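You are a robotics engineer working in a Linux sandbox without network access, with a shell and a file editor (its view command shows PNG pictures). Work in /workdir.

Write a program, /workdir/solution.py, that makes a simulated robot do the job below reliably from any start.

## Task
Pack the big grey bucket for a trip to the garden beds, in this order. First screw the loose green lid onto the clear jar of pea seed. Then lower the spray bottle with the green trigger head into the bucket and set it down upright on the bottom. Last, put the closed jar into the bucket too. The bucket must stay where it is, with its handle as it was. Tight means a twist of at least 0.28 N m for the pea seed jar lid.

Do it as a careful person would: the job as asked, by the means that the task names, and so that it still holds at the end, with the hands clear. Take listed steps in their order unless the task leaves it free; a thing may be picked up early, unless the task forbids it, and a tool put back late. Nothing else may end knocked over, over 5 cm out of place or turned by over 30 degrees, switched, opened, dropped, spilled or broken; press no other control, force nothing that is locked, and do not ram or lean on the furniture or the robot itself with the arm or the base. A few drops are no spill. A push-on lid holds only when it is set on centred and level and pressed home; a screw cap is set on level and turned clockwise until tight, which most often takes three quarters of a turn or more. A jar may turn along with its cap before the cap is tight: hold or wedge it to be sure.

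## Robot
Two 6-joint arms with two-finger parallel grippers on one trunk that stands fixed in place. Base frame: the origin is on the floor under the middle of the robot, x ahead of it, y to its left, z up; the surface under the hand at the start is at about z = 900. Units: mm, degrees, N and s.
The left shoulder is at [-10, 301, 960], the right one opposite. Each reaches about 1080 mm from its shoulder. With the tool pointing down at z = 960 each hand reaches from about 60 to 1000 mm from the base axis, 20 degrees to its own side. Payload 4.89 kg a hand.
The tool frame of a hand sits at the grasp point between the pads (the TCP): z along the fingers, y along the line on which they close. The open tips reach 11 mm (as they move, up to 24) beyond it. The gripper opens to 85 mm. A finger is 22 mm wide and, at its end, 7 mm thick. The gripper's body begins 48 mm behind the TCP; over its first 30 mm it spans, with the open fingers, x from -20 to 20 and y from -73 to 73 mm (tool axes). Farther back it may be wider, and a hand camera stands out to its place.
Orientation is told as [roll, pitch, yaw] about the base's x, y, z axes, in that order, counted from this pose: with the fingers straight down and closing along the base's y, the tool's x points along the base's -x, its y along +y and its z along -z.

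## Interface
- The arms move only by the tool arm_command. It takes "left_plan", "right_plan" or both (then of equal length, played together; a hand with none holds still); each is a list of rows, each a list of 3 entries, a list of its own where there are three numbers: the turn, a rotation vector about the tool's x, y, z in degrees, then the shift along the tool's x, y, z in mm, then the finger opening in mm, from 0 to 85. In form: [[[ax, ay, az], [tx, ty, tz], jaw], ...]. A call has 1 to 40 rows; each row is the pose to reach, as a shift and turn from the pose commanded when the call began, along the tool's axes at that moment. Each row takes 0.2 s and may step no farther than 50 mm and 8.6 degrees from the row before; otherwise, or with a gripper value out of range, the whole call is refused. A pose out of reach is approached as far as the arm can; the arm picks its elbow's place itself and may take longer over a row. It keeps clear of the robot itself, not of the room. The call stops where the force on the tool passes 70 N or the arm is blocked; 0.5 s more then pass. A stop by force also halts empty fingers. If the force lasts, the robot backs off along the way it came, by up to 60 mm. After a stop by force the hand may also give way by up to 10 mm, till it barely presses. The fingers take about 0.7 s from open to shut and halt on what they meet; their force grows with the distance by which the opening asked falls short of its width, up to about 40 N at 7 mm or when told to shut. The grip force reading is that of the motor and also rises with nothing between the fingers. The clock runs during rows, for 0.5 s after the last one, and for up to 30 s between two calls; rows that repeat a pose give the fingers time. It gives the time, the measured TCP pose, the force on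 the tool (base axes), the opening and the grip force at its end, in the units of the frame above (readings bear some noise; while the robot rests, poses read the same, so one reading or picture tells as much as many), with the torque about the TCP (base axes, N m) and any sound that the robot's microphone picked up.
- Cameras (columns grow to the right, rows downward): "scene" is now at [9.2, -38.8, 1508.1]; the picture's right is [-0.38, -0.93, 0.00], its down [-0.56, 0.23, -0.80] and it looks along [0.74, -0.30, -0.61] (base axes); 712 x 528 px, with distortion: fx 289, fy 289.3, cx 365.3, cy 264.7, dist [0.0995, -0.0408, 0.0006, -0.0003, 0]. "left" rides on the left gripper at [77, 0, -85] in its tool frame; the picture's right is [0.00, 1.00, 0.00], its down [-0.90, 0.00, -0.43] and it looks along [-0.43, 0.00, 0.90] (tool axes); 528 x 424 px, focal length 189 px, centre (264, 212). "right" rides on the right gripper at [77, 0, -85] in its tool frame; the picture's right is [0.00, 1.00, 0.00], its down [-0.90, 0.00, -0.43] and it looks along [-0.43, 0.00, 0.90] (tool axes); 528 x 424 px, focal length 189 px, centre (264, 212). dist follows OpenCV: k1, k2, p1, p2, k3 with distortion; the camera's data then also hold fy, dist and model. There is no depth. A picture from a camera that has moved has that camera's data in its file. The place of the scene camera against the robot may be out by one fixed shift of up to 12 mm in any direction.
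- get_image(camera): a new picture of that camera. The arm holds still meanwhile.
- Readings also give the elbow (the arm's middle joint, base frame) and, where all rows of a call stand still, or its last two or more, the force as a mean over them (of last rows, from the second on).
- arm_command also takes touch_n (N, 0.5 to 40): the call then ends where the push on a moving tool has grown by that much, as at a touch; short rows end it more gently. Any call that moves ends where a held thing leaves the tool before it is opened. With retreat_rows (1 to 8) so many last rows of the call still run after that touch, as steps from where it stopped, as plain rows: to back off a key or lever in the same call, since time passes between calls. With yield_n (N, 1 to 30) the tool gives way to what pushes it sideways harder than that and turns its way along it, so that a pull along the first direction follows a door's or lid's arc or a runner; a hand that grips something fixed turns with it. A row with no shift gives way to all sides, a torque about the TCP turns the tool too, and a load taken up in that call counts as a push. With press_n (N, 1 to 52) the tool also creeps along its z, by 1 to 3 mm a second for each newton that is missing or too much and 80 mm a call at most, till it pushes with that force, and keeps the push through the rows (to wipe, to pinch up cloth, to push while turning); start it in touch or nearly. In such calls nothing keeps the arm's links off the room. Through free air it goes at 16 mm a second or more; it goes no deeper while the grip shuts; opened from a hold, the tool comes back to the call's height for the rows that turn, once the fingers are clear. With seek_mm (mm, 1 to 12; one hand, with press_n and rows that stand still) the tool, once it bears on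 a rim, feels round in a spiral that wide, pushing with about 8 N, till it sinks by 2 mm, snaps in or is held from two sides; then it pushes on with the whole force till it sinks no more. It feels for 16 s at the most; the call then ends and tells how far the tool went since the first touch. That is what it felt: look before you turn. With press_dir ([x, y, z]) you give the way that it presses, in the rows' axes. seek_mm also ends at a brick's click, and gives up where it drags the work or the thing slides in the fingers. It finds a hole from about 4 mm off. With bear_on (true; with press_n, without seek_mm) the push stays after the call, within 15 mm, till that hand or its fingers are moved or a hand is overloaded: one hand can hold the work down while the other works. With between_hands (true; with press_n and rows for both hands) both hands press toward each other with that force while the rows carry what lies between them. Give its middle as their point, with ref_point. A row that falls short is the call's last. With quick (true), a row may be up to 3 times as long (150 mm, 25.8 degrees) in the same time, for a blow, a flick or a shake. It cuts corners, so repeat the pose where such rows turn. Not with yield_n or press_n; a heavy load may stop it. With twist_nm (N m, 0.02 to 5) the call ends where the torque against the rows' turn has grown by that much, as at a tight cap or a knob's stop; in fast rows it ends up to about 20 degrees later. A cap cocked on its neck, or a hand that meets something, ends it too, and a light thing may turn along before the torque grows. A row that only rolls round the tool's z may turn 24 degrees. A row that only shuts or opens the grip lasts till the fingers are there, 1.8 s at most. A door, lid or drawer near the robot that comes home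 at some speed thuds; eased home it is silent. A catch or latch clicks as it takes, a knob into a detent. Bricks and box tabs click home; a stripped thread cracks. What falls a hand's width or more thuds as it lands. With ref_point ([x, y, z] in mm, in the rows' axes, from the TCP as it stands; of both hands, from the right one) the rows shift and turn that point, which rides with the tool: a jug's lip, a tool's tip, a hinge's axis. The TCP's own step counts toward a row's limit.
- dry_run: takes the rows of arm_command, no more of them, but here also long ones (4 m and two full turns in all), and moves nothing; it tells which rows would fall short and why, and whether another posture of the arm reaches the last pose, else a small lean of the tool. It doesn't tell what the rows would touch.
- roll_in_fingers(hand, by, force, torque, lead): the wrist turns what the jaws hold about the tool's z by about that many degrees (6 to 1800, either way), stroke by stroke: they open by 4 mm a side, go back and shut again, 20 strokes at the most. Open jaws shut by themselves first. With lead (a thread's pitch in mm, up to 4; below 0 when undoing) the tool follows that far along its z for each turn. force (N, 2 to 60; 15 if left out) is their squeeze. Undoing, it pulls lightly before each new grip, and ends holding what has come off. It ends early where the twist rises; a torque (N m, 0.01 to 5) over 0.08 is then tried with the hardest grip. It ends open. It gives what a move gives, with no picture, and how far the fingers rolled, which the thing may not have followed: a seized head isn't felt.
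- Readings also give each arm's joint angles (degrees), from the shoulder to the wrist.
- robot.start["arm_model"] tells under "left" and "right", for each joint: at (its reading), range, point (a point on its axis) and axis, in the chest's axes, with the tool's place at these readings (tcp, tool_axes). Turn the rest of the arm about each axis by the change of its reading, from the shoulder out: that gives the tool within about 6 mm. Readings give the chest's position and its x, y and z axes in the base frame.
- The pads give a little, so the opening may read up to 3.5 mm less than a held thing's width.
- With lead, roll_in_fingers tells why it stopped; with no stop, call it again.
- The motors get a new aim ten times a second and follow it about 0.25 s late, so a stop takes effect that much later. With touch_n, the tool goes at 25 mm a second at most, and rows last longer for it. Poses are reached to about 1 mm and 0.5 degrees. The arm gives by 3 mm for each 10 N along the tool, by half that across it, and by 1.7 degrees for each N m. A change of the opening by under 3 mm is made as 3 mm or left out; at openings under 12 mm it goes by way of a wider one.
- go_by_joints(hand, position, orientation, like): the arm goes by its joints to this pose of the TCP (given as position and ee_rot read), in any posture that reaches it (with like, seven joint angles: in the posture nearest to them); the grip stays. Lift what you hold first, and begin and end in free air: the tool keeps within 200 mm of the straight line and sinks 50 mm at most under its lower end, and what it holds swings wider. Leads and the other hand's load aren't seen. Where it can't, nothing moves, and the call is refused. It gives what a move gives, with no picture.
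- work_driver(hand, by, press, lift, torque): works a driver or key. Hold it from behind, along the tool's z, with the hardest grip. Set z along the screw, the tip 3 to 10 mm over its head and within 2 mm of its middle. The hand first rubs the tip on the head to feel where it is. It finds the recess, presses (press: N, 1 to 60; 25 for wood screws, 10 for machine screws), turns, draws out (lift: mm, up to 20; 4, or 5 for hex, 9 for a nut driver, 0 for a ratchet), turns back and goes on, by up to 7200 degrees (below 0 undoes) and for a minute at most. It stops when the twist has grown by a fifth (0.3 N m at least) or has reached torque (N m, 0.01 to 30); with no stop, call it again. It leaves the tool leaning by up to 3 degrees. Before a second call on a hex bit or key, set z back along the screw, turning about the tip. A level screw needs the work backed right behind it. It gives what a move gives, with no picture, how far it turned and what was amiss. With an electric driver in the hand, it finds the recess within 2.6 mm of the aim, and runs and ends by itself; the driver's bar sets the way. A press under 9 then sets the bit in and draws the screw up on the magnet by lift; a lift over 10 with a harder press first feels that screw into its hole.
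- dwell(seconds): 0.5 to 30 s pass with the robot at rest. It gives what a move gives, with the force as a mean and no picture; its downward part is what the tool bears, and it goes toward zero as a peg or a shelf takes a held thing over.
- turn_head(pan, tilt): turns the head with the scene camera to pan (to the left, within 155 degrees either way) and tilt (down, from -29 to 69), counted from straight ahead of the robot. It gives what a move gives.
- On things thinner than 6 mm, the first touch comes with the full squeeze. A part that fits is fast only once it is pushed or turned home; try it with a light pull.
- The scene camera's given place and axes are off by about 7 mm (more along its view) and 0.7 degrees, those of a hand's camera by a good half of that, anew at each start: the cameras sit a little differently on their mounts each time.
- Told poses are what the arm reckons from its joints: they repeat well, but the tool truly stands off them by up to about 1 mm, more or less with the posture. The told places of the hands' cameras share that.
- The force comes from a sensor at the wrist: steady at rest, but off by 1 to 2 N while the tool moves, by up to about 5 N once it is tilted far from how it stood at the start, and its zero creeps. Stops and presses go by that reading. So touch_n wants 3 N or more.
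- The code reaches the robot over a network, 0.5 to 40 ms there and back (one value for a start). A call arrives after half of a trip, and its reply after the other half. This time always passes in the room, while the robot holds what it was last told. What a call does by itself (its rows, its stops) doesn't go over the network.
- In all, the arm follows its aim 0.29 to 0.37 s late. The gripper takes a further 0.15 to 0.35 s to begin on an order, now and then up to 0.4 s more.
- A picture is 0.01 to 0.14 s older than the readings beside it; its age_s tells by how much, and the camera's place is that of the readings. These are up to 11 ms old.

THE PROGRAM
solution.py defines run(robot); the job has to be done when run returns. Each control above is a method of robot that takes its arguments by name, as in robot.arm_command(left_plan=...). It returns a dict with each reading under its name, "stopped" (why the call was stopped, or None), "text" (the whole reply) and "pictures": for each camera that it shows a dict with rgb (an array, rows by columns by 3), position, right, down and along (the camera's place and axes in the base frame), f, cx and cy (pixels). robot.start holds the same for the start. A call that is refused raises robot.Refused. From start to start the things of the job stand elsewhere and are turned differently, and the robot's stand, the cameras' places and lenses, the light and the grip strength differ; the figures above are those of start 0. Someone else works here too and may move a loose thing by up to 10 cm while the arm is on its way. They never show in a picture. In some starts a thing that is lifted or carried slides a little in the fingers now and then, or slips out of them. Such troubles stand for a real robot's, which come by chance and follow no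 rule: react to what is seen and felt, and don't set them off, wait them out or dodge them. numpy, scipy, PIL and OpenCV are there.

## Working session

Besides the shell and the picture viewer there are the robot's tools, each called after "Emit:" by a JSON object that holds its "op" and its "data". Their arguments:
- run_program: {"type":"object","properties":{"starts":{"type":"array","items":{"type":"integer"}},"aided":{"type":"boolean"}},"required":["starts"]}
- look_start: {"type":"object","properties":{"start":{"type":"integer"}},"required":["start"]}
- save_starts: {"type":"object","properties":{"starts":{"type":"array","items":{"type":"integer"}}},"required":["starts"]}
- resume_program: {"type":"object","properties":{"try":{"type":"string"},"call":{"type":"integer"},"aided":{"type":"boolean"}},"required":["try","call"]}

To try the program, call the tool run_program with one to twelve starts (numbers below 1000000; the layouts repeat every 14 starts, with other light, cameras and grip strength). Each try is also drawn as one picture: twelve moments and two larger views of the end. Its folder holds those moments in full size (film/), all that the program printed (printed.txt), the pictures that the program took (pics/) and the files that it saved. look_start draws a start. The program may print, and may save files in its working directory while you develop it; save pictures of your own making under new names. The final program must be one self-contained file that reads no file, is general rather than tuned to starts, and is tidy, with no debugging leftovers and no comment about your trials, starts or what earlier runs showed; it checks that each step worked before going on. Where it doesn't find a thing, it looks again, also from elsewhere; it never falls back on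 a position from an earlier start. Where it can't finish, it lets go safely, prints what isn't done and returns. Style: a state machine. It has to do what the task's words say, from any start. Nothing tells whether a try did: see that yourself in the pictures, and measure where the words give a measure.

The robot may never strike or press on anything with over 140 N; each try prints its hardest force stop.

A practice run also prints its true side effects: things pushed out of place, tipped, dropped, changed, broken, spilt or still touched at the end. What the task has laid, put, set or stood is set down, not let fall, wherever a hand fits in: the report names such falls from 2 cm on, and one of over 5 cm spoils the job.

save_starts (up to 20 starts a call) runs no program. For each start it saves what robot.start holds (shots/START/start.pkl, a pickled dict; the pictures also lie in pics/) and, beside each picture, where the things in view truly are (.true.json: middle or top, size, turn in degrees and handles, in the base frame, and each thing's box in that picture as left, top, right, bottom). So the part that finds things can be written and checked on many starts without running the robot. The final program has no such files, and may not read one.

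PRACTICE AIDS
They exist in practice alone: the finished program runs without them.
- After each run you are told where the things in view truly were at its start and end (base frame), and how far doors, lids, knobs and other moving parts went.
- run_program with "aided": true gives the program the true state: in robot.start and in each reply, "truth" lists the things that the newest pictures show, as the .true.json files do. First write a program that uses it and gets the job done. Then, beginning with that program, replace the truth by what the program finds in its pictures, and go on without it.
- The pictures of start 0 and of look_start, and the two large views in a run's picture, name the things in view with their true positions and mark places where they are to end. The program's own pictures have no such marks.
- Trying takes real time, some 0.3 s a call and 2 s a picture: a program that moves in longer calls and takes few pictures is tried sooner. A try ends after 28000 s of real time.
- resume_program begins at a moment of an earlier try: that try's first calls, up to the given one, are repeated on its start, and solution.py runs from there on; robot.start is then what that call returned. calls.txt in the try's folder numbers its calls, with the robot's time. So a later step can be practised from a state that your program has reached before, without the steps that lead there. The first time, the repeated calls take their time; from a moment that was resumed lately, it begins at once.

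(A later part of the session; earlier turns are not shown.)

```bash
cd /workdir && wc -l src/*.py dev/*.py dev/*.sh && cat src/a_head.py src/b_vision.py
```

```text
  117 src/a_head.py
  343 src/b_vision.py
  150 src/c_room.py
  112 src/d_plan.py
  115 src/e_hand.py
  294 src/f_job.py
   40 dev/base.py
   27 dev/e1.py
   33 dev/e2.py
   21 dev/e3.py
   35 dev/e4.py
   20 dev/geo.py
   36 dev/kin.py
   28 dev/lib.py
   12 dev/mont.py
    4 dev/pre.py
   77 dev/stub.py
   69 dev/tail.py
   19 dev/vis.py
    2 dev/both.sh
    2 dev/build.sh
 1556 total
"""Pack the bucket: screw the lid onto the pea jar, stand the spray bottle in the bucket, add the jar.

Lengths are in mm and angles in degrees, in the base frame unless a name says otherwise.
"""
import copy
import itertools
import math
from collections import namedtuple

import cv2
import numpy as np
from scipy.optimize import differential_evolution, least_squares
from scipy.spatial.transform import Rotation

# ---------------------------------------------------------------------------------------------
# The things. Heights count from the surface that a thing stands on.
# ---------------------------------------------------------------------------------------------
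TABLE, TABLE_EDGE = 900.0, 330.0
TABLE_TOP = np.array([[300.0, -800.0], [1100.0, 600.0]])  # the corners of the part that is searched
NEARBY = 170.0                                           # how far from its last place a thing is looked for

LID_RADIUS, LID_HEIGHT = 28.75, 15.2
JAR_RADIUS, JAR_HEIGHT, JAR_CLOSED_HEIGHT = 34.0, 103.0, 106.8
BAND_RADIUS, BAND_HEIGHT = 27.0, 87.7                    # the green band under the jar's neck
BOTTLE_RADIUS, BOTTLE_HEIGHT = 37.0, 225.0
HEAD_MIDDLE, HEAD_GRIP = 212.0, 203.0
BUCKET_HEIGHT, BUCKET_FLOOR = 265.0, 4.0
BUCKET_FOOT_RADIUS, BUCKET_RIM_RADIUS, BUCKET_FLARE = 101.0, 136.0, 0.11

UP = np.array([0.0, 0.0, 1.0])
FINGERS_DOWN = np.diag([-1.0, 1.0, -1.0])
CAMERA_ON_TOOL = np.array([77.0, 0.0, -85.0])
LINK_RADIUS, TRUNK_RADIUS = 48.0, 140.0
ROOMY, TIGHT = 30.0, 3.0                                 # the room that is wished for, and the least that will do
RELEASE_OPENING = {"lid": 72.0, "jar": 68.0, "bottle": 42.0}


class Trouble(Exception):
    """A step did not work."""


# ---------------------------------------------------------------------------------------------
# Geometry
# ---------------------------------------------------------------------------------------------
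def unit(v):
    return v / np.linalg.norm(v, axis=-1, keepdims=True)


def wrap(angle):
    return (angle + 180.0) % 360.0 - 180.0


def turn(axis, angle):
    return Rotation.from_rotvec(np.multiply(axis, angle), degrees=True).as_matrix()


def toward(heading):
    return np.array([math.cos(math.radians(heading)), math.sin(math.radians(heading)), 0.0])


def heading_of(v):
    return math.degrees(math.atan2(v[1], v[0]))


def at_height(p, z):
    return np.array([p[0], p[1], z], float)


def apart(a, b):
    """Distance as seen from above."""
    return math.hypot(a[0] - b[0], a[1] - b[1])


def circle(radius, z, count=48):
    a = np.linspace(0.0, 2.0 * math.pi, count, endpoint=False)
    return np.c_[radius * np.cos(a), radius * np.sin(a), np.full(count, float(z))]


def lattice(xs, ys, zs):
    return np.stack(np.meshgrid(xs, ys, zs, indexing="ij"), -1).reshape(-1, 3).astype(float)


def rounded_box(low, high, radius):
    directions = unit(np.array([d for d in lattice(*[(-1, 0, 1)] * 3) if d.any()]))
    corners = lattice(*zip(np.add(low, radius), np.subtract(high, radius)))
    return (corners[:, None] + radius * directions).reshape(-1, 3)


class Place(namedtuple("Place", "p R")):
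    """Position and axes of a thing or a tool, or an array of them."""

    def carry(self, points):
        return points @ np.swapaxes(self.R, -1, -2) + (self.p if self.p.ndim == 1 else self.p[..., None, :])

    def local(self, points):
        return (points - self.p) @ self.R

    def then(self, inner):
        """The place of something that has the place inner in this one's frame."""
        return Place(self.p + (self.R @ inner.p[..., None])[..., 0], self.R @ inner.R)

    def inverse(self):
        return Place(-self.p @ self.R, self.R.T)

    @property
    def heading(self):
        return heading_of(self.R[:, 0])

    @property
    def tilt(self):
        return math.degrees(math.acos(np.clip(self.R[2, 2], -1.0, 1.0)))


def standing(x, y, z=TABLE, heading=0.0):
    return Place(np.array([x, y, z], float), turn(UP, heading))


# ---------------------------------------------------------------------------------------------
# Seeing. A shape is a list of convex parts, each given by its corners in the thing's own frame.
# ---------------------------------------------------------------------------------------------
LID_SHAPE = [np.r_[circle(LID_RADIUS, 0.0), circle(LID_RADIUS, LID_HEIGHT - 1.0),
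                   circle(LID_RADIUS - 1.0, LID_HEIGHT)]]
BAND_SHAPE = [circle(BAND_RADIUS, BAND_HEIGHT)]
HEAD_SHAPE = [rounded_box((-33.6, -11.6, 204.6), (44.1, 11.6, BOTTLE_HEIGHT), 3.6),
              rounded_box((-35.2, -9.6, 190.7), (13.9, 9.6, 210.0), 3.6)]
BUCKET_SHAPE = [np.r_[circle(BUCKET_FOOT_RADIUS, 2.0, 72), circle(BUCKET_RIM_RADIUS - 8.0, BUCKET_HEIGHT - 20.0, 72)],
                np.r_[circle(BUCKET_RIM_RADIUS, BUCKET_HEIGHT - 8.0, 72), circle(BUCKET_RIM_RADIUS, BUCKET_HEIGHT, 72)]]

# How freely a fit may shift along x, y, z and turn about them.
SLIDING, SLIDING_AND_TURNING = (30, 30, 0, 0, 0, 0), (30, 30, 0, 0, 0, 30)
BETWEEN_PADS, BETWEEN_PADS_AND_TIPPING = (15, 1, 15, 0, 0, 0), (15, 1, 15, 0, 5, 0)

Edges = namedtuple("Edges", "points pixels normals")    # model points and where they were seen
Sighting = namedtuple("Sighting", "place support view edges")


class Camera:
    """What is known of one camera: its white level and how it sits off its told place."""

    def __init__(self, picture):
        self.offset = np.zeros(6)
        self.white = np.ones(3)
        view = View(picture, self)
        pixels = view.project(lattice(range(380, 680, 10), range(-350, 350, 10), [TABLE]))
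        wood = view.sample(view.rgb, pixels[view.shows(pixels)])
        level = np.median(wood.mean(1))
        wood = wood[wood.mean(1) > 0.75 * level]
        unclipped = wood[wood.max(1) < 250.0]
        cast = np.median(unclipped / unclipped.mean(1, keepdims=True), 0) if len(unclipped) > 30 else 1.0
        self.white = self.white * cast * level


class View:
    """One picture, with colours counted from the white of the table."""

    def __init__(self, picture, camera):
        self.camera = camera
        self.told = Place(np.asarray(picture["position"], float),
                          np.column_stack([picture[axis] for axis in ("right", "down", "along")]))
        self.focal = np.array([picture["f"], picture.get("fy", picture["f"])])
        self.centre = np.array([picture["cx"], picture["cy"]]) - 0.5
        self.distortion = np.asarray(picture.get("dist", np.zeros(5)), float)
        self.rgb = (picture["rgb"] / camera.white).astype(np.float32)
        self.smooth = cv2.GaussianBlur(self.rgb, (0, 0), 0.7)
        red, green, blue = cv2.split(self.smooth)
        self.excess = green - np.maximum(red, blue)
        self.green = self.excess / (green + 0.1)

    def eye(self, offset=None):
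        offset = self.camera.offset if offset is None else offset
        return Place(self.told.carry(offset[:3]), self.told.R @ turn(offset[3:], 1.0))

    def project(self, points, offset=None):
        local = self.eye(offset).local(points)
        x, y = (local[..., i] / np.maximum(local[..., 2], 1.0) for i in (0, 1))
        k1, k2, p1, p2, k3 = self.distortion
        r2 = np.minimum(x * x + y * y, 2.5)
        gain = 1.0 + r2 * (k1 + r2 * (k2 + r2 * k3))
        bent = np.stack([x * gain + 2 * p1 * x * y + p2 * (r2 + 2 * x * x),
                         y * gain + 2 * p2 * x * y + p1 * (r2 + 2 * y * y)], -1)
        return bent * self.focal + self.centre

    def on_level(self, pixel, z):
        """The point at height z that a pixel shows, or None."""
        flat = np.reshape((np.asarray(pixel, float) - self.centre) / self.focal, (1, 1, 2))
        eye = self.eye()
        ray = eye.R @ np.append(cv2.undistortPoints(flat, np.eye(3), self.distortion).ravel(), 1.0)
        return eye.p + ray * (z - eye.p[2]) / ray[2] if ray[2] * (z - eye.p[2]) > 0 else None

    def shows(self, pixels):
        rows, columns = self.green.shape
        return np.all((pixels > 2) & (pixels < (columns - 3, rows - 3)), -1)

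    @staticmethod
    def sample(image, pixels):
        """Bilinear values of an image at any array of pixel positions."""
        flat = np.clip(pixels.reshape(-1, 2), -1e4, 1e4).astype(np.float32)
        padded = np.resize(flat, (len(flat) // 512 + 1, 512, 2))
        values = cv2.remap(image, padded, None, cv2.INTER_LINEAR, borderMode=cv2.BORDER_REPLICATE)
        return values.reshape((-1,) + image.shape[2:])[:len(flat)].reshape(pixels.shape[:-1] + image.shape[2:])

    def outline(self, shape, place):
        """Points round the silhouette of a shape, with their pixels and outward normals."""
        hulls = []
        for part in shape:
            pixels = self.project(place.carry(part)).astype(np.float32)
            order = cv2.convexHull(pixels, returnPoints=False).ravel()
            hulls.append((part[order], pixels[order]))
        found = []
        for corners, pixels in hulls:
            sides = np.roll(pixels, -1, 0) - pixels
            ends = np.r_[0.0, np.cumsum(np.linalg.norm(sides, axis=1))]
            along = np.linspace(0.0, ends[-1], int(np.clip(ends[-1] / 1.5, 24, 160)), endpoint=False)
            i = np.searchsorted(ends, along, "right") - 1
            share = (along - ends[i]) / np.maximum(ends[i + 1] - ends[i], 1e-9)
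            points = corners[i] + share[:, None] * (np.roll(corners, -1, 0)[i] - corners[i])
            normals = unit(np.c_[sides[i, 1], -sides[i, 0]] + 1e-9)
            seen = self.project(place.carry(points))
            free = [all(other is pixels or cv2.pointPolygonTest(other, tuple(q), False) < 0 for _, other in hulls)
                    for q in seen + 1.5 * normals]
            found.append((points[free], seen[free], normals[free]))
        return Edges(*map(np.concatenate, zip(*found)))

    def green_edges(self, outline, reach):
        """Where, within reach of an outline, green gives way to something else."""
        steps = np.arange(-reach - 2.0, reach + 2.01, 0.25)
        probes = outline.pixels[:, None] + steps[:, None] * outline.normals[:, None]
        green = self.sample(self.green, probes)
        fall = np.minimum(green[:, :-10], 0.25) - np.maximum(green[:, 10:], 0.0)
        rough = np.argmax(fall - 0.003 * np.abs(steps[5:-5]), 1)
        colour = self.sample(self.smooth, probes)
        change = np.linalg.norm(colour[:, 7:-3] - colour[:, 3:-7], axis=2)
        weights = change ** 4 * (np.abs(np.arange(change.shape[1]) - rough[:, None]) <= 7) + 1e-12
        shift = weights @ steps[5:-5] / weights.sum(1)
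        good = (fall[np.arange(len(rough)), rough] > 0.07) & self.shows(outline.pixels)
        pixels = outline.pixels + shift[:, None] * outline.normals
        return Edges(outline.points[good], pixels[good], outline.normals[good])

    def green_lines(self, outline, reach):
        """Where, within reach of an outline, a thin green line runs."""
        steps = np.arange(-reach - 4.0, reach + 4.01, 0.25)
        probes = outline.pixels[:, None] + steps[:, None] * outline.normals[:, None]
        excess = np.maximum(self.sample(self.excess, probes), 0.0)
        ridge = excess[:, 14:-14] - (excess[:, :-28] + excess[:, 28:]) / 2
        height = ridge.max(1)
        weights = np.maximum(ridge - 0.5 * height[:, None], 0.0) + 1e-12
        weights *= np.abs(np.arange(ridge.shape[1]) - ridge.argmax(1)[:, None]) <= 10
        shift = weights @ steps[14:-14] / weights.sum(1)
        good = (height > 0.016) & self.shows(outline.pixels)
        pixels = outline.pixels + shift[:, None] * outline.normals
        return Edges(outline.points[good], pixels[good], outline.normals[good])

    def plain_edges(self, outline, reach):
        """Where, within reach of an outline, a plain grey surface ends."""
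        steps = np.arange(-reach - 2.0, reach + 2.01, 0.25)
        colour = self.sample(self.smooth, outline.pixels[:, None] + steps[:, None] * outline.normals[:, None])
        inner, outer = colour[:, 2:-10], colour[:, 10:-2]
        change = np.linalg.norm(outer - inner, axis=2) * (np.ptp(inner, axis=2) < 0.12)
        change *= np.exp(-0.5 * (steps[6:-6] / reach) ** 2)
        peak = change.argmax(1)
        weights = change ** 4 * (np.abs(np.arange(change.shape[1]) - peak[:, None]) <= 5) + 1e-12
        shift = weights @ steps[6:-6] / weights.sum(1)
        good = (change.max(1) > 0.06) & self.shows(outline.pixels)
        pixels = outline.pixels + shift[:, None] * outline.normals
        return Edges(outline.points[good], pixels[good], outline.normals[good])

    def misfit(self, edges, place, offset=None):
        return np.sum((self.project(place.carry(edges.points), offset) - edges.pixels) * edges.normals, 1)

    def adjust(self, edges, guess, freedom, slack):
        """Shifts and turns a place to fit edges; freedom is the leeway of its x, y, z and three turns."""
        free = np.flatnonzero(freedom)

        def moved(numbers):
            change = np.zeros(6)
            change[free] = numbers * np.take(freedom, free)
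            return Place(guess.p + change[:3], turn(change[3:], 1.0) @ guess.R)

        fit = least_squares(lambda v: np.r_[self.misfit(edges, moved(v)), 0.5 * v],
                            np.zeros(len(free)), loss="cauchy", f_scale=slack, max_nfev=25)
        return moved(fit.x)

    def fit(self, shape, guess, freedom, trace, reaches=(6.0, 4.0, 2.0, 2.0)):
        """Lays a shape over its picture, which trace finds near an outline."""
        place, loose = guess, np.maximum(freedom, (0, 0, 5, 0, 0, 0))
        for reach in reaches:
            outline = self.outline(shape, place)
            edges = trace(outline, reach)
            if len(edges.points) < 10:
                return Sighting(guess, 0.0, self, edges)
            place = self.adjust(edges, place, loose, reach / 4.0)
        close = np.abs(self.misfit(edges, place)) < 1.0
        edges = Edges(*(column[close] for column in edges))
        rise = place.p[2] - guess.p[2]
        if not freedom[2]:
            eye = self.eye().p
            if abs(rise) > 8.0 + 0.1 * abs(eye[2] - guess.p[2]):
                return Sighting(guess, 0.0, self, edges)
            place = self.adjust(edges, Place(place.p - rise * UP, place.R), freedom, 4.0)
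        return Sighting(place, close.sum() / len(outline.points), self, edges)

    def green_patches(self):
        """The pixels of each solid green patch."""
        mask = cv2.morphologyEx((self.green > 0.13).astype(np.uint8), cv2.MORPH_OPEN, np.ones((3, 3), np.uint8))
        count, labels, stats, _ = cv2.connectedComponentsWithStats(mask)
        return [np.argwhere(labels == i)[:, ::-1].astype(float)
                for i in range(1, count) if stats[i, cv2.CC_STAT_AREA] >= 30]

    def overlap(self, patch, shape, place):
        """Intersection over union of a patch and the silhouette of a shape."""
        drawn = np.zeros(self.green.shape, np.uint8)
        for part in shape:
            pixels = np.clip(self.project(place.carry(part)), -2000, 2000)
            cv2.fillConvexPoly(drawn, cv2.convexHull(np.round(pixels * 8).astype(np.int32)), 1, shift=3)
        shared = drawn[patch[:, 1].astype(int), patch[:, 0].astype(int)].sum()
        return shared / (len(patch) + drawn.sum() - shared)


def region(near):
    """The lower and upper x, y to search: the table, or the part of it near a point."""
    if near is None:
        return TABLE_TOP
    return np.clip(near[:2] + np.array([[-NEARBY], [NEARBY]]), *TABLE_TOP)


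def within(point, bounds):
    return point is not None and np.all((bounds[0] < point[:2]) & (point[:2] < bounds[1]))


def best_sighting(sightings, least):
    best = max(sightings, key=lambda s: s.support, default=None)
    return best if best and best.support >= least else None


def find_lid(view, bounds, floor):
    """The lid, lying level with its lower edge at the height floor."""
    sightings = []
    for patch in view.green_patches():
        middle = view.on_level(patch.mean(0), floor + LID_HEIGHT / 2)
        if within(middle, bounds) and view.overlap(patch, LID_SHAPE, standing(*middle[:2], floor)) > 0.5:
            sightings.append(view.fit(LID_SHAPE, standing(*middle[:2], floor), SLIDING, view.green_edges))
    return best_sighting(sightings, 0.6)


def find_bottle(view, bounds, floor):
    """The upright spray bottle, known by its head; the place's x axis points to the nozzle."""
    sightings = []
    for patch in view.green_patches():
        middle = view.on_level(patch.mean(0), floor + HEAD_MIDDLE)
        if not within(middle, bounds):
            continue
        guesses = [standing(*(middle - 2.0 * toward(h))[:2], floor, h) for h in range(0, 360, 10)]
        overlaps = [view.overlap(patch, HEAD_SHAPE, guess) for guess in guesses]
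        if max(overlaps) > 0.45:
            first = int(np.argmax(overlaps))
            ways = [view.fit(HEAD_SHAPE, guesses[i], SLIDING_AND_TURNING, view.green_edges)
                    for i in (first, first - 18)]
            sightings.append(max(ways, key=lambda s: s.support + nozzle_evidence(view, s.place)))
    return best_sighting(sightings, 0.5)


def nozzle_evidence(view, bottle):
    """How plain and white the picture is where the nozzle should be."""
    colours = view.sample(view.rgb, view.project(bottle.carry(lattice([49, 52, 55], [-4, 0, 4], [212, 217, 222]))))
    return float(np.median(np.minimum(colours.min(1), 1.0)))


def find_open_jar(view, bounds, floor):
    """The open jar, known by the green band round its neck."""
    step = 1.5
    xs, ys = (np.arange(low, high, step) for low, high in bounds.T)
    pixels = view.project(lattice(xs, ys, [floor + BAND_HEIGHT]))
    plan = (np.clip(view.sample(view.green, pixels), 0.0, 0.2) * view.shows(pixels)).reshape(len(xs), len(ys))
    plan = cv2.morphologyEx(plan, cv2.MORPH_TOPHAT, cv2.getStructuringElement(cv2.MORPH_ELLIPSE, (13, 13)))
    radius = np.hypot(*np.mgrid[-26:27, -26:27]) * step
    band, beside = np.abs(radius - BAND_RADIUS) < 1.6, (np.abs(radius - 34.0) < 2.5) | (np.abs(radius - 19.5) < 2.5)
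    score = cv2.filter2D(plan, -1, (band / band.sum() - beside / beside.sum()).astype(np.float32))
    peaks = np.argwhere((score > 0.012) & (score == cv2.dilate(score, np.ones((31, 31), np.uint8))))
    return best_sighting([view.fit(BAND_SHAPE, standing(xs[i], ys[j], floor), SLIDING, view.green_lines, (3, 2, 2))
                          for i, j in peaks], 0.5)


def find_closed_jar(view, bounds, floor):
    """The upright jar, known by the lid on it."""
    lid = find_lid(view, bounds, floor + JAR_CLOSED_HEIGHT - LID_HEIGHT)
    return lid and lid._replace(place=standing(*lid.place.p[:2], floor))


def bucket_scores(view, centres, blur):
    """For each centre, how much the picture has a bucket's edges there and plain grey between them."""
    smooth = cv2.GaussianBlur(view.rgb, (0, 0), blur)
    slopes = np.dstack([cv2.Sobel(smooth.mean(2), -1, *order, scale=blur / 3.0) for order in ((1, 0), (0, 1))])
    rough = cv2.blur(np.abs(view.smooth - cv2.GaussianBlur(view.smooth, (0, 0), 2.0)).mean(2), (5, 5))
    plain = (np.ptp(smooth, axis=2) < 0.12) & (rough < 0.02) & (smooth.mean(2) < 0.92)

    def radius(height):
        return BUCKET_FOOT_RADIUS + BUCKET_FLARE * height

    def wall(bearings, heights, radii):
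        return centres[:, None] + np.stack(np.broadcast_arrays(
            radii * np.cos(bearings), radii * np.sin(bearings), heights), -1)

    to_eye = view.eye().p - centres
    facing = np.arctan2(to_eye[:, 1:2], to_eye[:, :1])
    grazing = np.arccos(np.minimum(radius(to_eye[:, 2:]) / np.hypot(to_eye[:, :1], to_eye[:, 1:2]), 1.0))
    heights, full = np.linspace(10.0, 230.0, 9), np.linspace(-math.pi, math.pi, 41)
    curves = [wall(facing + full, BUCKET_HEIGHT, BUCKET_RIM_RADIUS),
              wall(facing + grazing * np.linspace(-1.0, 1.0, 9), 2.0, BUCKET_FOOT_RADIUS),
              wall(facing + grazing, heights, radius(heights)), wall(facing - grazing, heights, radius(heights))]
    responses = []
    for curve in curves:
        pixels = view.project(curve)
        middles, along = (pixels[:, 1:] + pixels[:, :-1]) / 2, unit(np.diff(pixels, axis=1) + 1e-6)
        slope = view.sample(slopes, middles)
        across = np.abs(slope[..., 0] * along[..., 1] - slope[..., 1] * along[..., 0])
        responses.append(np.clip(across - 2.0 * np.abs(np.sum(slope * along, -1)), -0.05, 0.15) * view.shows(middles))
    inside = view.project(np.concatenate([wall(facing + full[::4], z, 0.75 * radius(z)) for z in (30, 140, 250)], 1))
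    filled = (view.sample(plain.astype(np.float32), inside) * view.shows(inside)).mean(1)
    return np.concatenate(responses, 1).mean(1) / 0.15 + 0.5 * filled


def find_bucket(view, bounds, floor):
    """The upright bucket, known by its outline."""
    step = 10.0 if bounds is TABLE_TOP else 5.0
    centres = lattice(*(np.arange(low, high, step) for low, high in bounds.T), [floor])
    centre = centres[np.argmax(bucket_scores(view, centres, 2.0))]
    centres = centre + lattice(*[np.arange(-12.0, 13.0, 2.0)] * 2, [0.0])
    scores = bucket_scores(view, centres, 1.2)
    if scores.max() < 0.65:
        return None
    guess = standing(*centres[np.argmax(scores)])
    return best_sighting([view.fit(BUCKET_SHAPE, guess, SLIDING, view.plain_edges, (4.0, 3.0, 2.0))], 0.45)


def find_in_hand(view, tool, grip, shape, freedom):
    """The grip on a held shape as the hand's camera sees it; the thing may have slid between the pads."""
    view = copy.copy(view)
    view.told = tool.inverse().then(view.told)
    held = grip.inverse()
    slide = view.fit([held.carry(part) for part in shape], standing(0, 0, 0), freedom, view.green_edges,
                     (24.0, 16.0, 10.0, 6.0, 3.0, 2.0, 2.0))
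    return slide._replace(place=slide.place.then(held).inverse())


def calibrate(camera, series):
    """Finds how a hand's camera sits, from lists of sightings of things that stood still."""
    spread = np.array([3.0, 3.0, 3.0, 0.35, 0.35, 0.35])

    def misfits(numbers):
        offset, moves = numbers[:6], numbers[6:].reshape(-1, 2)
        errors = [offset / spread]
        for sightings, move in zip(series, moves):
            place = Place(sightings[-1].place.p + np.append(move, 0.0), sightings[-1].place.R)
            errors += [s.view.misfit(s.edges, place, offset) * 12.0 / math.sqrt(len(s.edges.points))
                       for s in sightings]
        return np.concatenate(errors)

    camera.offset = least_squares(misfits, np.r_[camera.offset, np.zeros(2 * len(series))]).x[:6]
```

```bash
cd /workdir && cat src/c_room.py src/d_plan.py
```

```text
# ---------------------------------------------------------------------------------------------
# Room to move. An aim is six numbers: a position, a tilt about x and y, and a heading. It places
# the thing in the hand or, if there is none, the upright counterpart of the tool. Arrays of aims
# with any leading axes are judged at once.
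# ---------------------------------------------------------------------------------------------
def place_of(aims):
    flat = np.reshape(aims, (-1, 6))
    tilts = Rotation.from_rotvec(flat[:, 3:] * (1, 1, 0), degrees=True)
    turns = tilts * Rotation.from_rotvec(flat[:, 3:] * (0, 0, 1), degrees=True)
    return Place(aims[..., :3], turns.as_matrix().reshape(aims.shape[:-1] + (3, 3)))


def aim_of(place):
    tilt = unit(np.cross(UP, place.R[:, 2]) + (1e-12, 0.0, 0.0)) * place.tilt
    return np.r_[place.p, tilt[:2], heading_of(turn(tilt, 1.0).T @ place.R[:, 0])]


def aim(p, heading, lean=0.0, bearing=None):
    """An aim whose lower end swings out by lean toward a bearing, by default toward its heading."""
    bearing = np.radians(heading if bearing is None else bearing)
    angles = np.stack(np.broadcast_arrays(lean * np.sin(bearing), -lean * np.cos(bearing), heading), -1)
    return np.concatenate(np.broadcast_arrays(np.asarray(p, float), angles), -1)


def raised(aims, by):
    return aims + (0.0, 0.0, by, 0.0, 0.0, 0.0)


def between(waypoints, counts):
    """Aims along straight legs between waypoints, so many to each leg."""
    legs = [waypoints[..., :1, :]]
    for i, count in enumerate(counts):
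        shares = np.linspace(0.0, 1.0, count + 1)[1:, None]
        legs.append(waypoints[..., i:i + 1, :] * (1.0 - shares) + waypoints[..., i + 1:i + 2, :] * shares)
    return np.concatenate(legs, -2)


def balls(points, radius):
    return np.c_[points, np.full(len(points), float(radius))]


def hand_balls(opening):
    """The gripper and its camera as balls in the tool frame."""
    tip, pad = np.interp(opening, [22, 58, 75, 85], [23, 20, 15, 11]), opening / 2
    joints = np.array([[0, pad + 3, tip - 7], [0, pad + 5, tip - 32], [0, pad + 24, tip - 45], [0, 61, -80]])
    finger = between(joints, (2, 2, 4))
    fingers = [finger * (1, side, 1) + (x, 0, 0) for side in (-1, 1) for x in (-9, 9)]
    return np.r_[balls(np.concatenate(fingers), 7), balls(lattice([0], [-25, 0, 25], [-70, -90]), 22),
                 balls(lattice([0], [0], np.arange(-115, -241, -25)), 40),
                 balls(lattice([-45], [-10, 10], [-89, -101, -113]), 10), balls(lattice([50], [0], [-105]), 14),
                 balls(lattice([70, 89], [-7, 7], [-89, -100, -110]), 8)]


# A solid is a list of upright slabs with round ends: from x, to x, radius, from z, to z.
Body = namedtuple("Body", "slabs balls")
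BODIES = {
    "lid": Body([(0, 0, LID_RADIUS, 0, LID_HEIGHT)], balls(circle(LID_RADIUS - 7, 7, 12), 8)),
    "jar": Body([(0, 0, JAR_RADIUS, 0, 80), (0, 0, LID_RADIUS, 0, JAR_CLOSED_HEIGHT)],
                np.r_[balls(circle(JAR_RADIUS - 5, 5, 12), 5), balls(lattice([0], [0], [34, 55, 76]), JAR_RADIUS)]),
    "bottle": Body([(0, 0, BOTTLE_RADIUS, 0, 125), (0, 0, 27, 0, 145), (0, 0, 17, 0, 195), (36, 42, 8, 150, 205),
                    (-27, 47, 13, 190, BOTTLE_HEIGHT)],
                   np.r_[balls(circle(BOTTLE_RADIUS - 5, 5, 12), 5), balls(lattice([0], [0], [37, 60, 83, 106]), 37),
                         balls(lattice([-24, 10, 45], [0], [HEAD_MIDDLE]), 14), balls(lattice([40], [0], [160, 185]), 10)]),
}


def off_slab(points, slab):
    x0, x1, radius, z0, z1 = slab
    x, y, z = np.moveaxis(points, -1, 0)
    beside = np.sqrt((x - np.clip(x, x0, x1)) ** 2 + y * y) - radius
    beyond = np.maximum(z0 - z, z - z1)
    return np.where((beside > 0) & (beyond > 0), np.sqrt(beside * beside + beyond * beyond), np.maximum(beside, beyond))


def off_bucket(points):
    """Distance to the bucket's wall and to the ring that holds its rim, spout and hanging handle."""
    r, z = np.sqrt(points[..., 0] ** 2 + points[..., 1] ** 2), points[..., 2]
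    wall = np.abs(r - BUCKET_FOOT_RADIUS + 2.0 - BUCKET_FLARE * z) - 2.0
    beside, beyond = np.maximum(np.abs(r - 142.0) - 14.0, 0.0), np.maximum(np.abs(z - BUCKET_HEIGHT + 20.0) - 20.0, 0.0)
    return np.minimum(np.where(z < BUCKET_HEIGHT, wall, np.inf), np.sqrt(beside * beside + beyond * beyond))


def off_things(things, points, radii):
    """The least distance from a set of balls to the things, given by name and place."""
    least = np.full(points.shape[:-2], np.inf)
    for name, thing in things.items():
        local = thing.local(points)
        for distance in [off_bucket(local)] if name == "bucket" else [off_slab(local, s) for s in BODIES[name].slabs]:
            least = np.minimum(least, (distance - radii).min(-1))
    return least


class Arm:
    """One arm's joints and links, worked out from the place of its tool."""

    def __init__(self, start, side):
        model = start["arm_model"][side]
        points, axes = np.add(model["point"], start["chest position"]), np.array(model["axis"])
        across = unit(axes[1])
        self.base, self.sense, self.ranges = points[0], axes[0][2], np.array(model["range"])
        self.upper, self.lower = (np.linalg.norm(np.cross(points[j] - points[i], across)) for i, j in ((1, 3), (3, 4)))
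        self.sideways = abs((points[5] - points[0]) @ across)
        self.wrist = np.linalg.norm(np.cross(points[6] - points[5], axes[6]))
        self.hand = abs((np.add(model["tcp"], start["chest position"]) - points[5]) @ axes[6])

    def bearing(self, point):
        return heading_of(point - self.base)

    def solve(self, tool, flipped):
        """The joint angles, the reach to spare, and the middles of balls that fill forearm and wrist."""
        def dot(a, b):
            return np.sum(a * b, -1)

        fingers = tool.R[..., 2]
        wrist = tool.p - self.hand * fingers
        x, y, _ = np.moveaxis(wrist - self.base, -1, 0)
        swing = np.arctan2(y, x) - np.arcsin(np.clip(self.sense * self.sideways / np.hypot(x, y), -1.0, 1.0))
        out = np.stack([np.cos(swing), np.sin(swing), 0.0 * swing], -1)
        across = np.cross(UP, out)
        link = unit(np.cross(fingers, across) + 1e-9) * (-1.0 if flipped else 1.0)
        bend = wrist - self.wrist * link
        far, high = dot(bend - self.base, out), bend[..., 2] - self.base[2]
        span = np.hypot(far, high)
        elbow = np.arccos(np.clip((span ** 2 - self.upper ** 2 - self.lower ** 2) / (2 * self.upper * self.lower), -1, 1))
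        shoulder = np.arctan2(far, high) - np.arctan2(self.lower * np.sin(elbow), self.upper + self.lower * np.cos(elbow))
        joints = np.degrees(np.stack([
            self.sense * swing, shoulder, 0.0 * swing, elbow,
            math.pi / 2 + shoulder + elbow - np.arctan2(dot(link, out), link[..., 2]),
            np.arctan2(dot(fingers, np.cross(across, link)), self.sense * dot(fingers, across)),
            self.sense * np.arctan2(dot(tool.R[..., 1], link), -dot(tool.R[..., 0], link))], -1))
        joints[..., 4] = wrap(joints[..., 4] - self.ranges[4].mean()) + self.ranges[4].mean()
        corners = [self.base + self.upper * (np.sin(shoulder)[..., None] * out + np.cos(shoulder)[..., None] * UP),
                   bend - self.sense * self.sideways * across, bend, wrist]
        spare = np.minimum(self.upper + self.lower - span, np.hypot(x, y) - self.sideways - 30.0)
        return joints, spare, between(np.stack(corners, -2), (7, 3, 2))

    def room(self, tool, things, opening, flipped=False):
        """For each place along paths of the tool: how far, in mm or its like, the arm is from any trouble."""
        joints, spare, links = self.solve(tool, flipped)
        joints = np.unwrap(joints, period=360.0, axis=-2)
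        leeway = np.minimum(joints - self.ranges[:, 0], self.ranges[:, 1] - joints)[..., [0, 1, 3, 4, 6]].min(-1)
        leeway = np.minimum(leeway, 70.0 - np.abs(np.abs(joints[..., 5]) - 90.0))
        hand = hand_balls(opening)
        points = np.concatenate([tool.carry(hand[:, :3]), links], -2)
        radii = np.r_[hand[:, 3], np.full(links.shape[-2], LINK_RADIUS)]
        over_table = np.where(points[..., 0] > TABLE_EDGE - radii, points[..., 2] - radii - TABLE, np.inf).min(-1)
        off_trunk = (np.hypot(points[..., 0], points[..., 1]) - radii).min(-1) - TRUNK_RADIUS
        return np.min([1.5 * (spare - 8.0), 3.0 * leeway, 3.0 * over_table, off_trunk, off_things(things, points, radii)], 0)


# ---------------------------------------------------------------------------------------------
# Planning. A grip is the place of the tool in the frame of what it holds.
# ---------------------------------------------------------------------------------------------
Load = namedtuple("Load", "name grip")
NO_LOAD = Load(None, Place(np.zeros(3), FINGERS_DOWN))
Plan = namedtuple("Plan", "room path load")


def grip_at(height, heading=0.0, lean=0.0):
    """The grip on a thing's axis with the fingers leaning along its x."""
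    return place_of(aim((0.0, 0.0, height), heading, lean, 0.0)).then(NO_LOAD.grip)


def room_along(arm, aims, load, things, opening, flipped=False):
    """The room that arm and load have at each aim of one or more paths."""
    others = {name: place for name, place in things.items() if name != load.name}
    place = place_of(aims)
    room = arm.room(place.then(load.grip), others, opening, flipped)
    if load.name:
        spheres = BODIES[load.name].balls
        room = np.minimum(room, off_things(others, place.carry(spheres[:, :3]), spheres[:, 3]))
    return room


def roomiest(judge, bounds):
    """The numbers within bounds for which judge, given many sets at once, finds the most room."""
    def cramp(numbers):
        room, cost = judge(numbers)
        least = room.min(-1)
        return cost - least + 3.0 * np.log(np.exp((least[:, None] - room) / 3.0).sum(-1))

    found = differential_evolution(cramp, bounds, maxiter=45, popsize=10, tol=0.0, seed=0, polish=False,
                                   recombination=0.9, vectorized=True, updating="deferred")
    return found.x[:, None]


LOWERING_BOUNDS = [(30, 58), (-270, 270), (-270, 270), (-80, 80), (-80, 80), (0.5, 4), (0, 35), (0.5, 3)]


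def lowering(arm, bucket, numbers):
    """Paths from above the rim to the bucket's floor. The load may enter tilted, to spare reach."""
    radius, direction, heading, entry_x, entry_y, slide_rate, tilt, tilt_rate = numbers[:, :, None]
    high = np.linspace(1.0, 0.0, 13)
    spot_x, spot_y = radius * np.cos(np.radians(direction)), radius * np.sin(np.radians(direction))
    foot = np.stack(np.broadcast_arrays(spot_x + (entry_x - spot_x) * high ** slide_rate,
                                        spot_y + (entry_y - spot_y) * high ** slide_rate,
                                        BUCKET_FLOOR + high * (BUCKET_HEIGHT + 22.0 + 0.6 * tilt)), -1)
    return aim(bucket.p + foot, heading, tilt * high ** tilt_rate, arm.bearing(bucket.p))


def judge_lowering(arm, load, things, numbers, lead_in=None):
    """The room along each lowering, and what else speaks against it."""
    path = lowering(arm, things["bucket"], numbers)
    if lead_in is not None:
        path = np.concatenate([lead_in(path[:, 0]), path], 1)
    room = room_along(arm, path, load, things, RELEASE_OPENING[load.name])
    radius, direction, heading, tilt = numbers[[0, 1, 2, 6]]
    if load.name == "jar":
        return room, 0.03 * tilt
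    left_for_jar = np.interp(np.abs(wrap(heading - direction)), [0, 60, 120, 180], [10, 16, 11, 1]) + (radius - 48) / 2
    return np.c_[room, left_for_jar], 0.2 * tilt


def plan_lowering(arm, load, things, like=None):
    """The best way into the bucket for a gripped load, if asked with a heading like a given one."""
    headings = (-270, 270) if like is None else (like - 20, like + 20)
    best = roomiest(lambda numbers: judge_lowering(arm, load, things, numbers),
                    LOWERING_BOUNDS[:2] + [headings] + LOWERING_BOUNDS[3:])
    return Plan(judge_lowering(arm, load, things, best)[0].min(), lowering(arm, things["bucket"], best)[0], load)


def plan_head_grip(arm, things, side, camera):
    """The best lean for a grip on the bottle's head from behind (side 0) or from the nozzle (side 180)."""
    bottle = aim_of(things["bottle"])
    ahead = bottle[5] + wrap(arm.bearing(things["bucket"].p) + side - bottle[5])

    def load_for(lean):
        return Load("bottle", grip_at(HEAD_GRIP, camera, -lean if side else lean))

    def lead_in(entries):
        turned = np.tile(aim(at_height(0.25 * arm.base + 0.75 * bottle[:3], TABLE + 100.0), 0.0), (len(entries), 1))
        turned[:, 5] = entries[:, 5]
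        return between(np.stack(np.broadcast_arrays(bottle, raised(bottle, 50.0), turned), 1), (1, 3))

    def judge(numbers):
        return judge_lowering(arm, load_for(numbers[-1][:, None]), things, numbers[:-1], lead_in)

    best = roomiest(judge, LOWERING_BOUNDS[:2] + [(ahead - 75, ahead + 75)] + LOWERING_BOUNDS[3:] + [(15, 55)])
    room, cost = judge(best)
    return Plan(room.min() - cost[0], lowering(arm, things["bucket"], best[:-1])[0], load_for(best[-1, 0]))


def plan_travel(arm, start, goal, load, things, opening, flipped):
    """The shortest roomy route between two aims: straight, or up, across and down."""
    routes = []
    for heading in start[5] + wrap(goal[5] - start[5]) + np.array([0.0, -360.0, 360.0]):
        end = np.r_[goal[:5], heading]
        for level, pull in itertools.product((0, 1050, 1130, 1200, 1270, 1340), (0.0, 0.15, 0.3)):
            over = np.array([start, end])
            over[:, :2] += pull * (arm.base[:2] - over[:, :2])
            over[:, 2] = np.maximum(over[:, 2], level or over[:, 2].max())
            routes.append([start, over[0], over[1], end])
        routes.append([start, start, end, end])
    routes = np.array(routes)
    room = room_along(arm, between(routes, (8, 24, 8)), load, things, opening, flipped)
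    wanted = np.minimum(ROOMY, np.minimum(room[:, :1] + 2.0 * np.arange(41), room[:, -1:] + 2.0 * np.arange(41)[::-1]))
    length = np.linalg.norm(np.diff(routes, axis=1) * (1, 1, 1, 3, 3, 2), axis=2).sum(1)
    best = np.argmin(length + 100.0 * (wanted - room).max(1))
    return Plan((room[best] - min(room[best, 0] - 2.0 * TIGHT, 0.0))[1:].min() if room[best, -1] > 0 else room[best, -1],
                routes[best], load)
```

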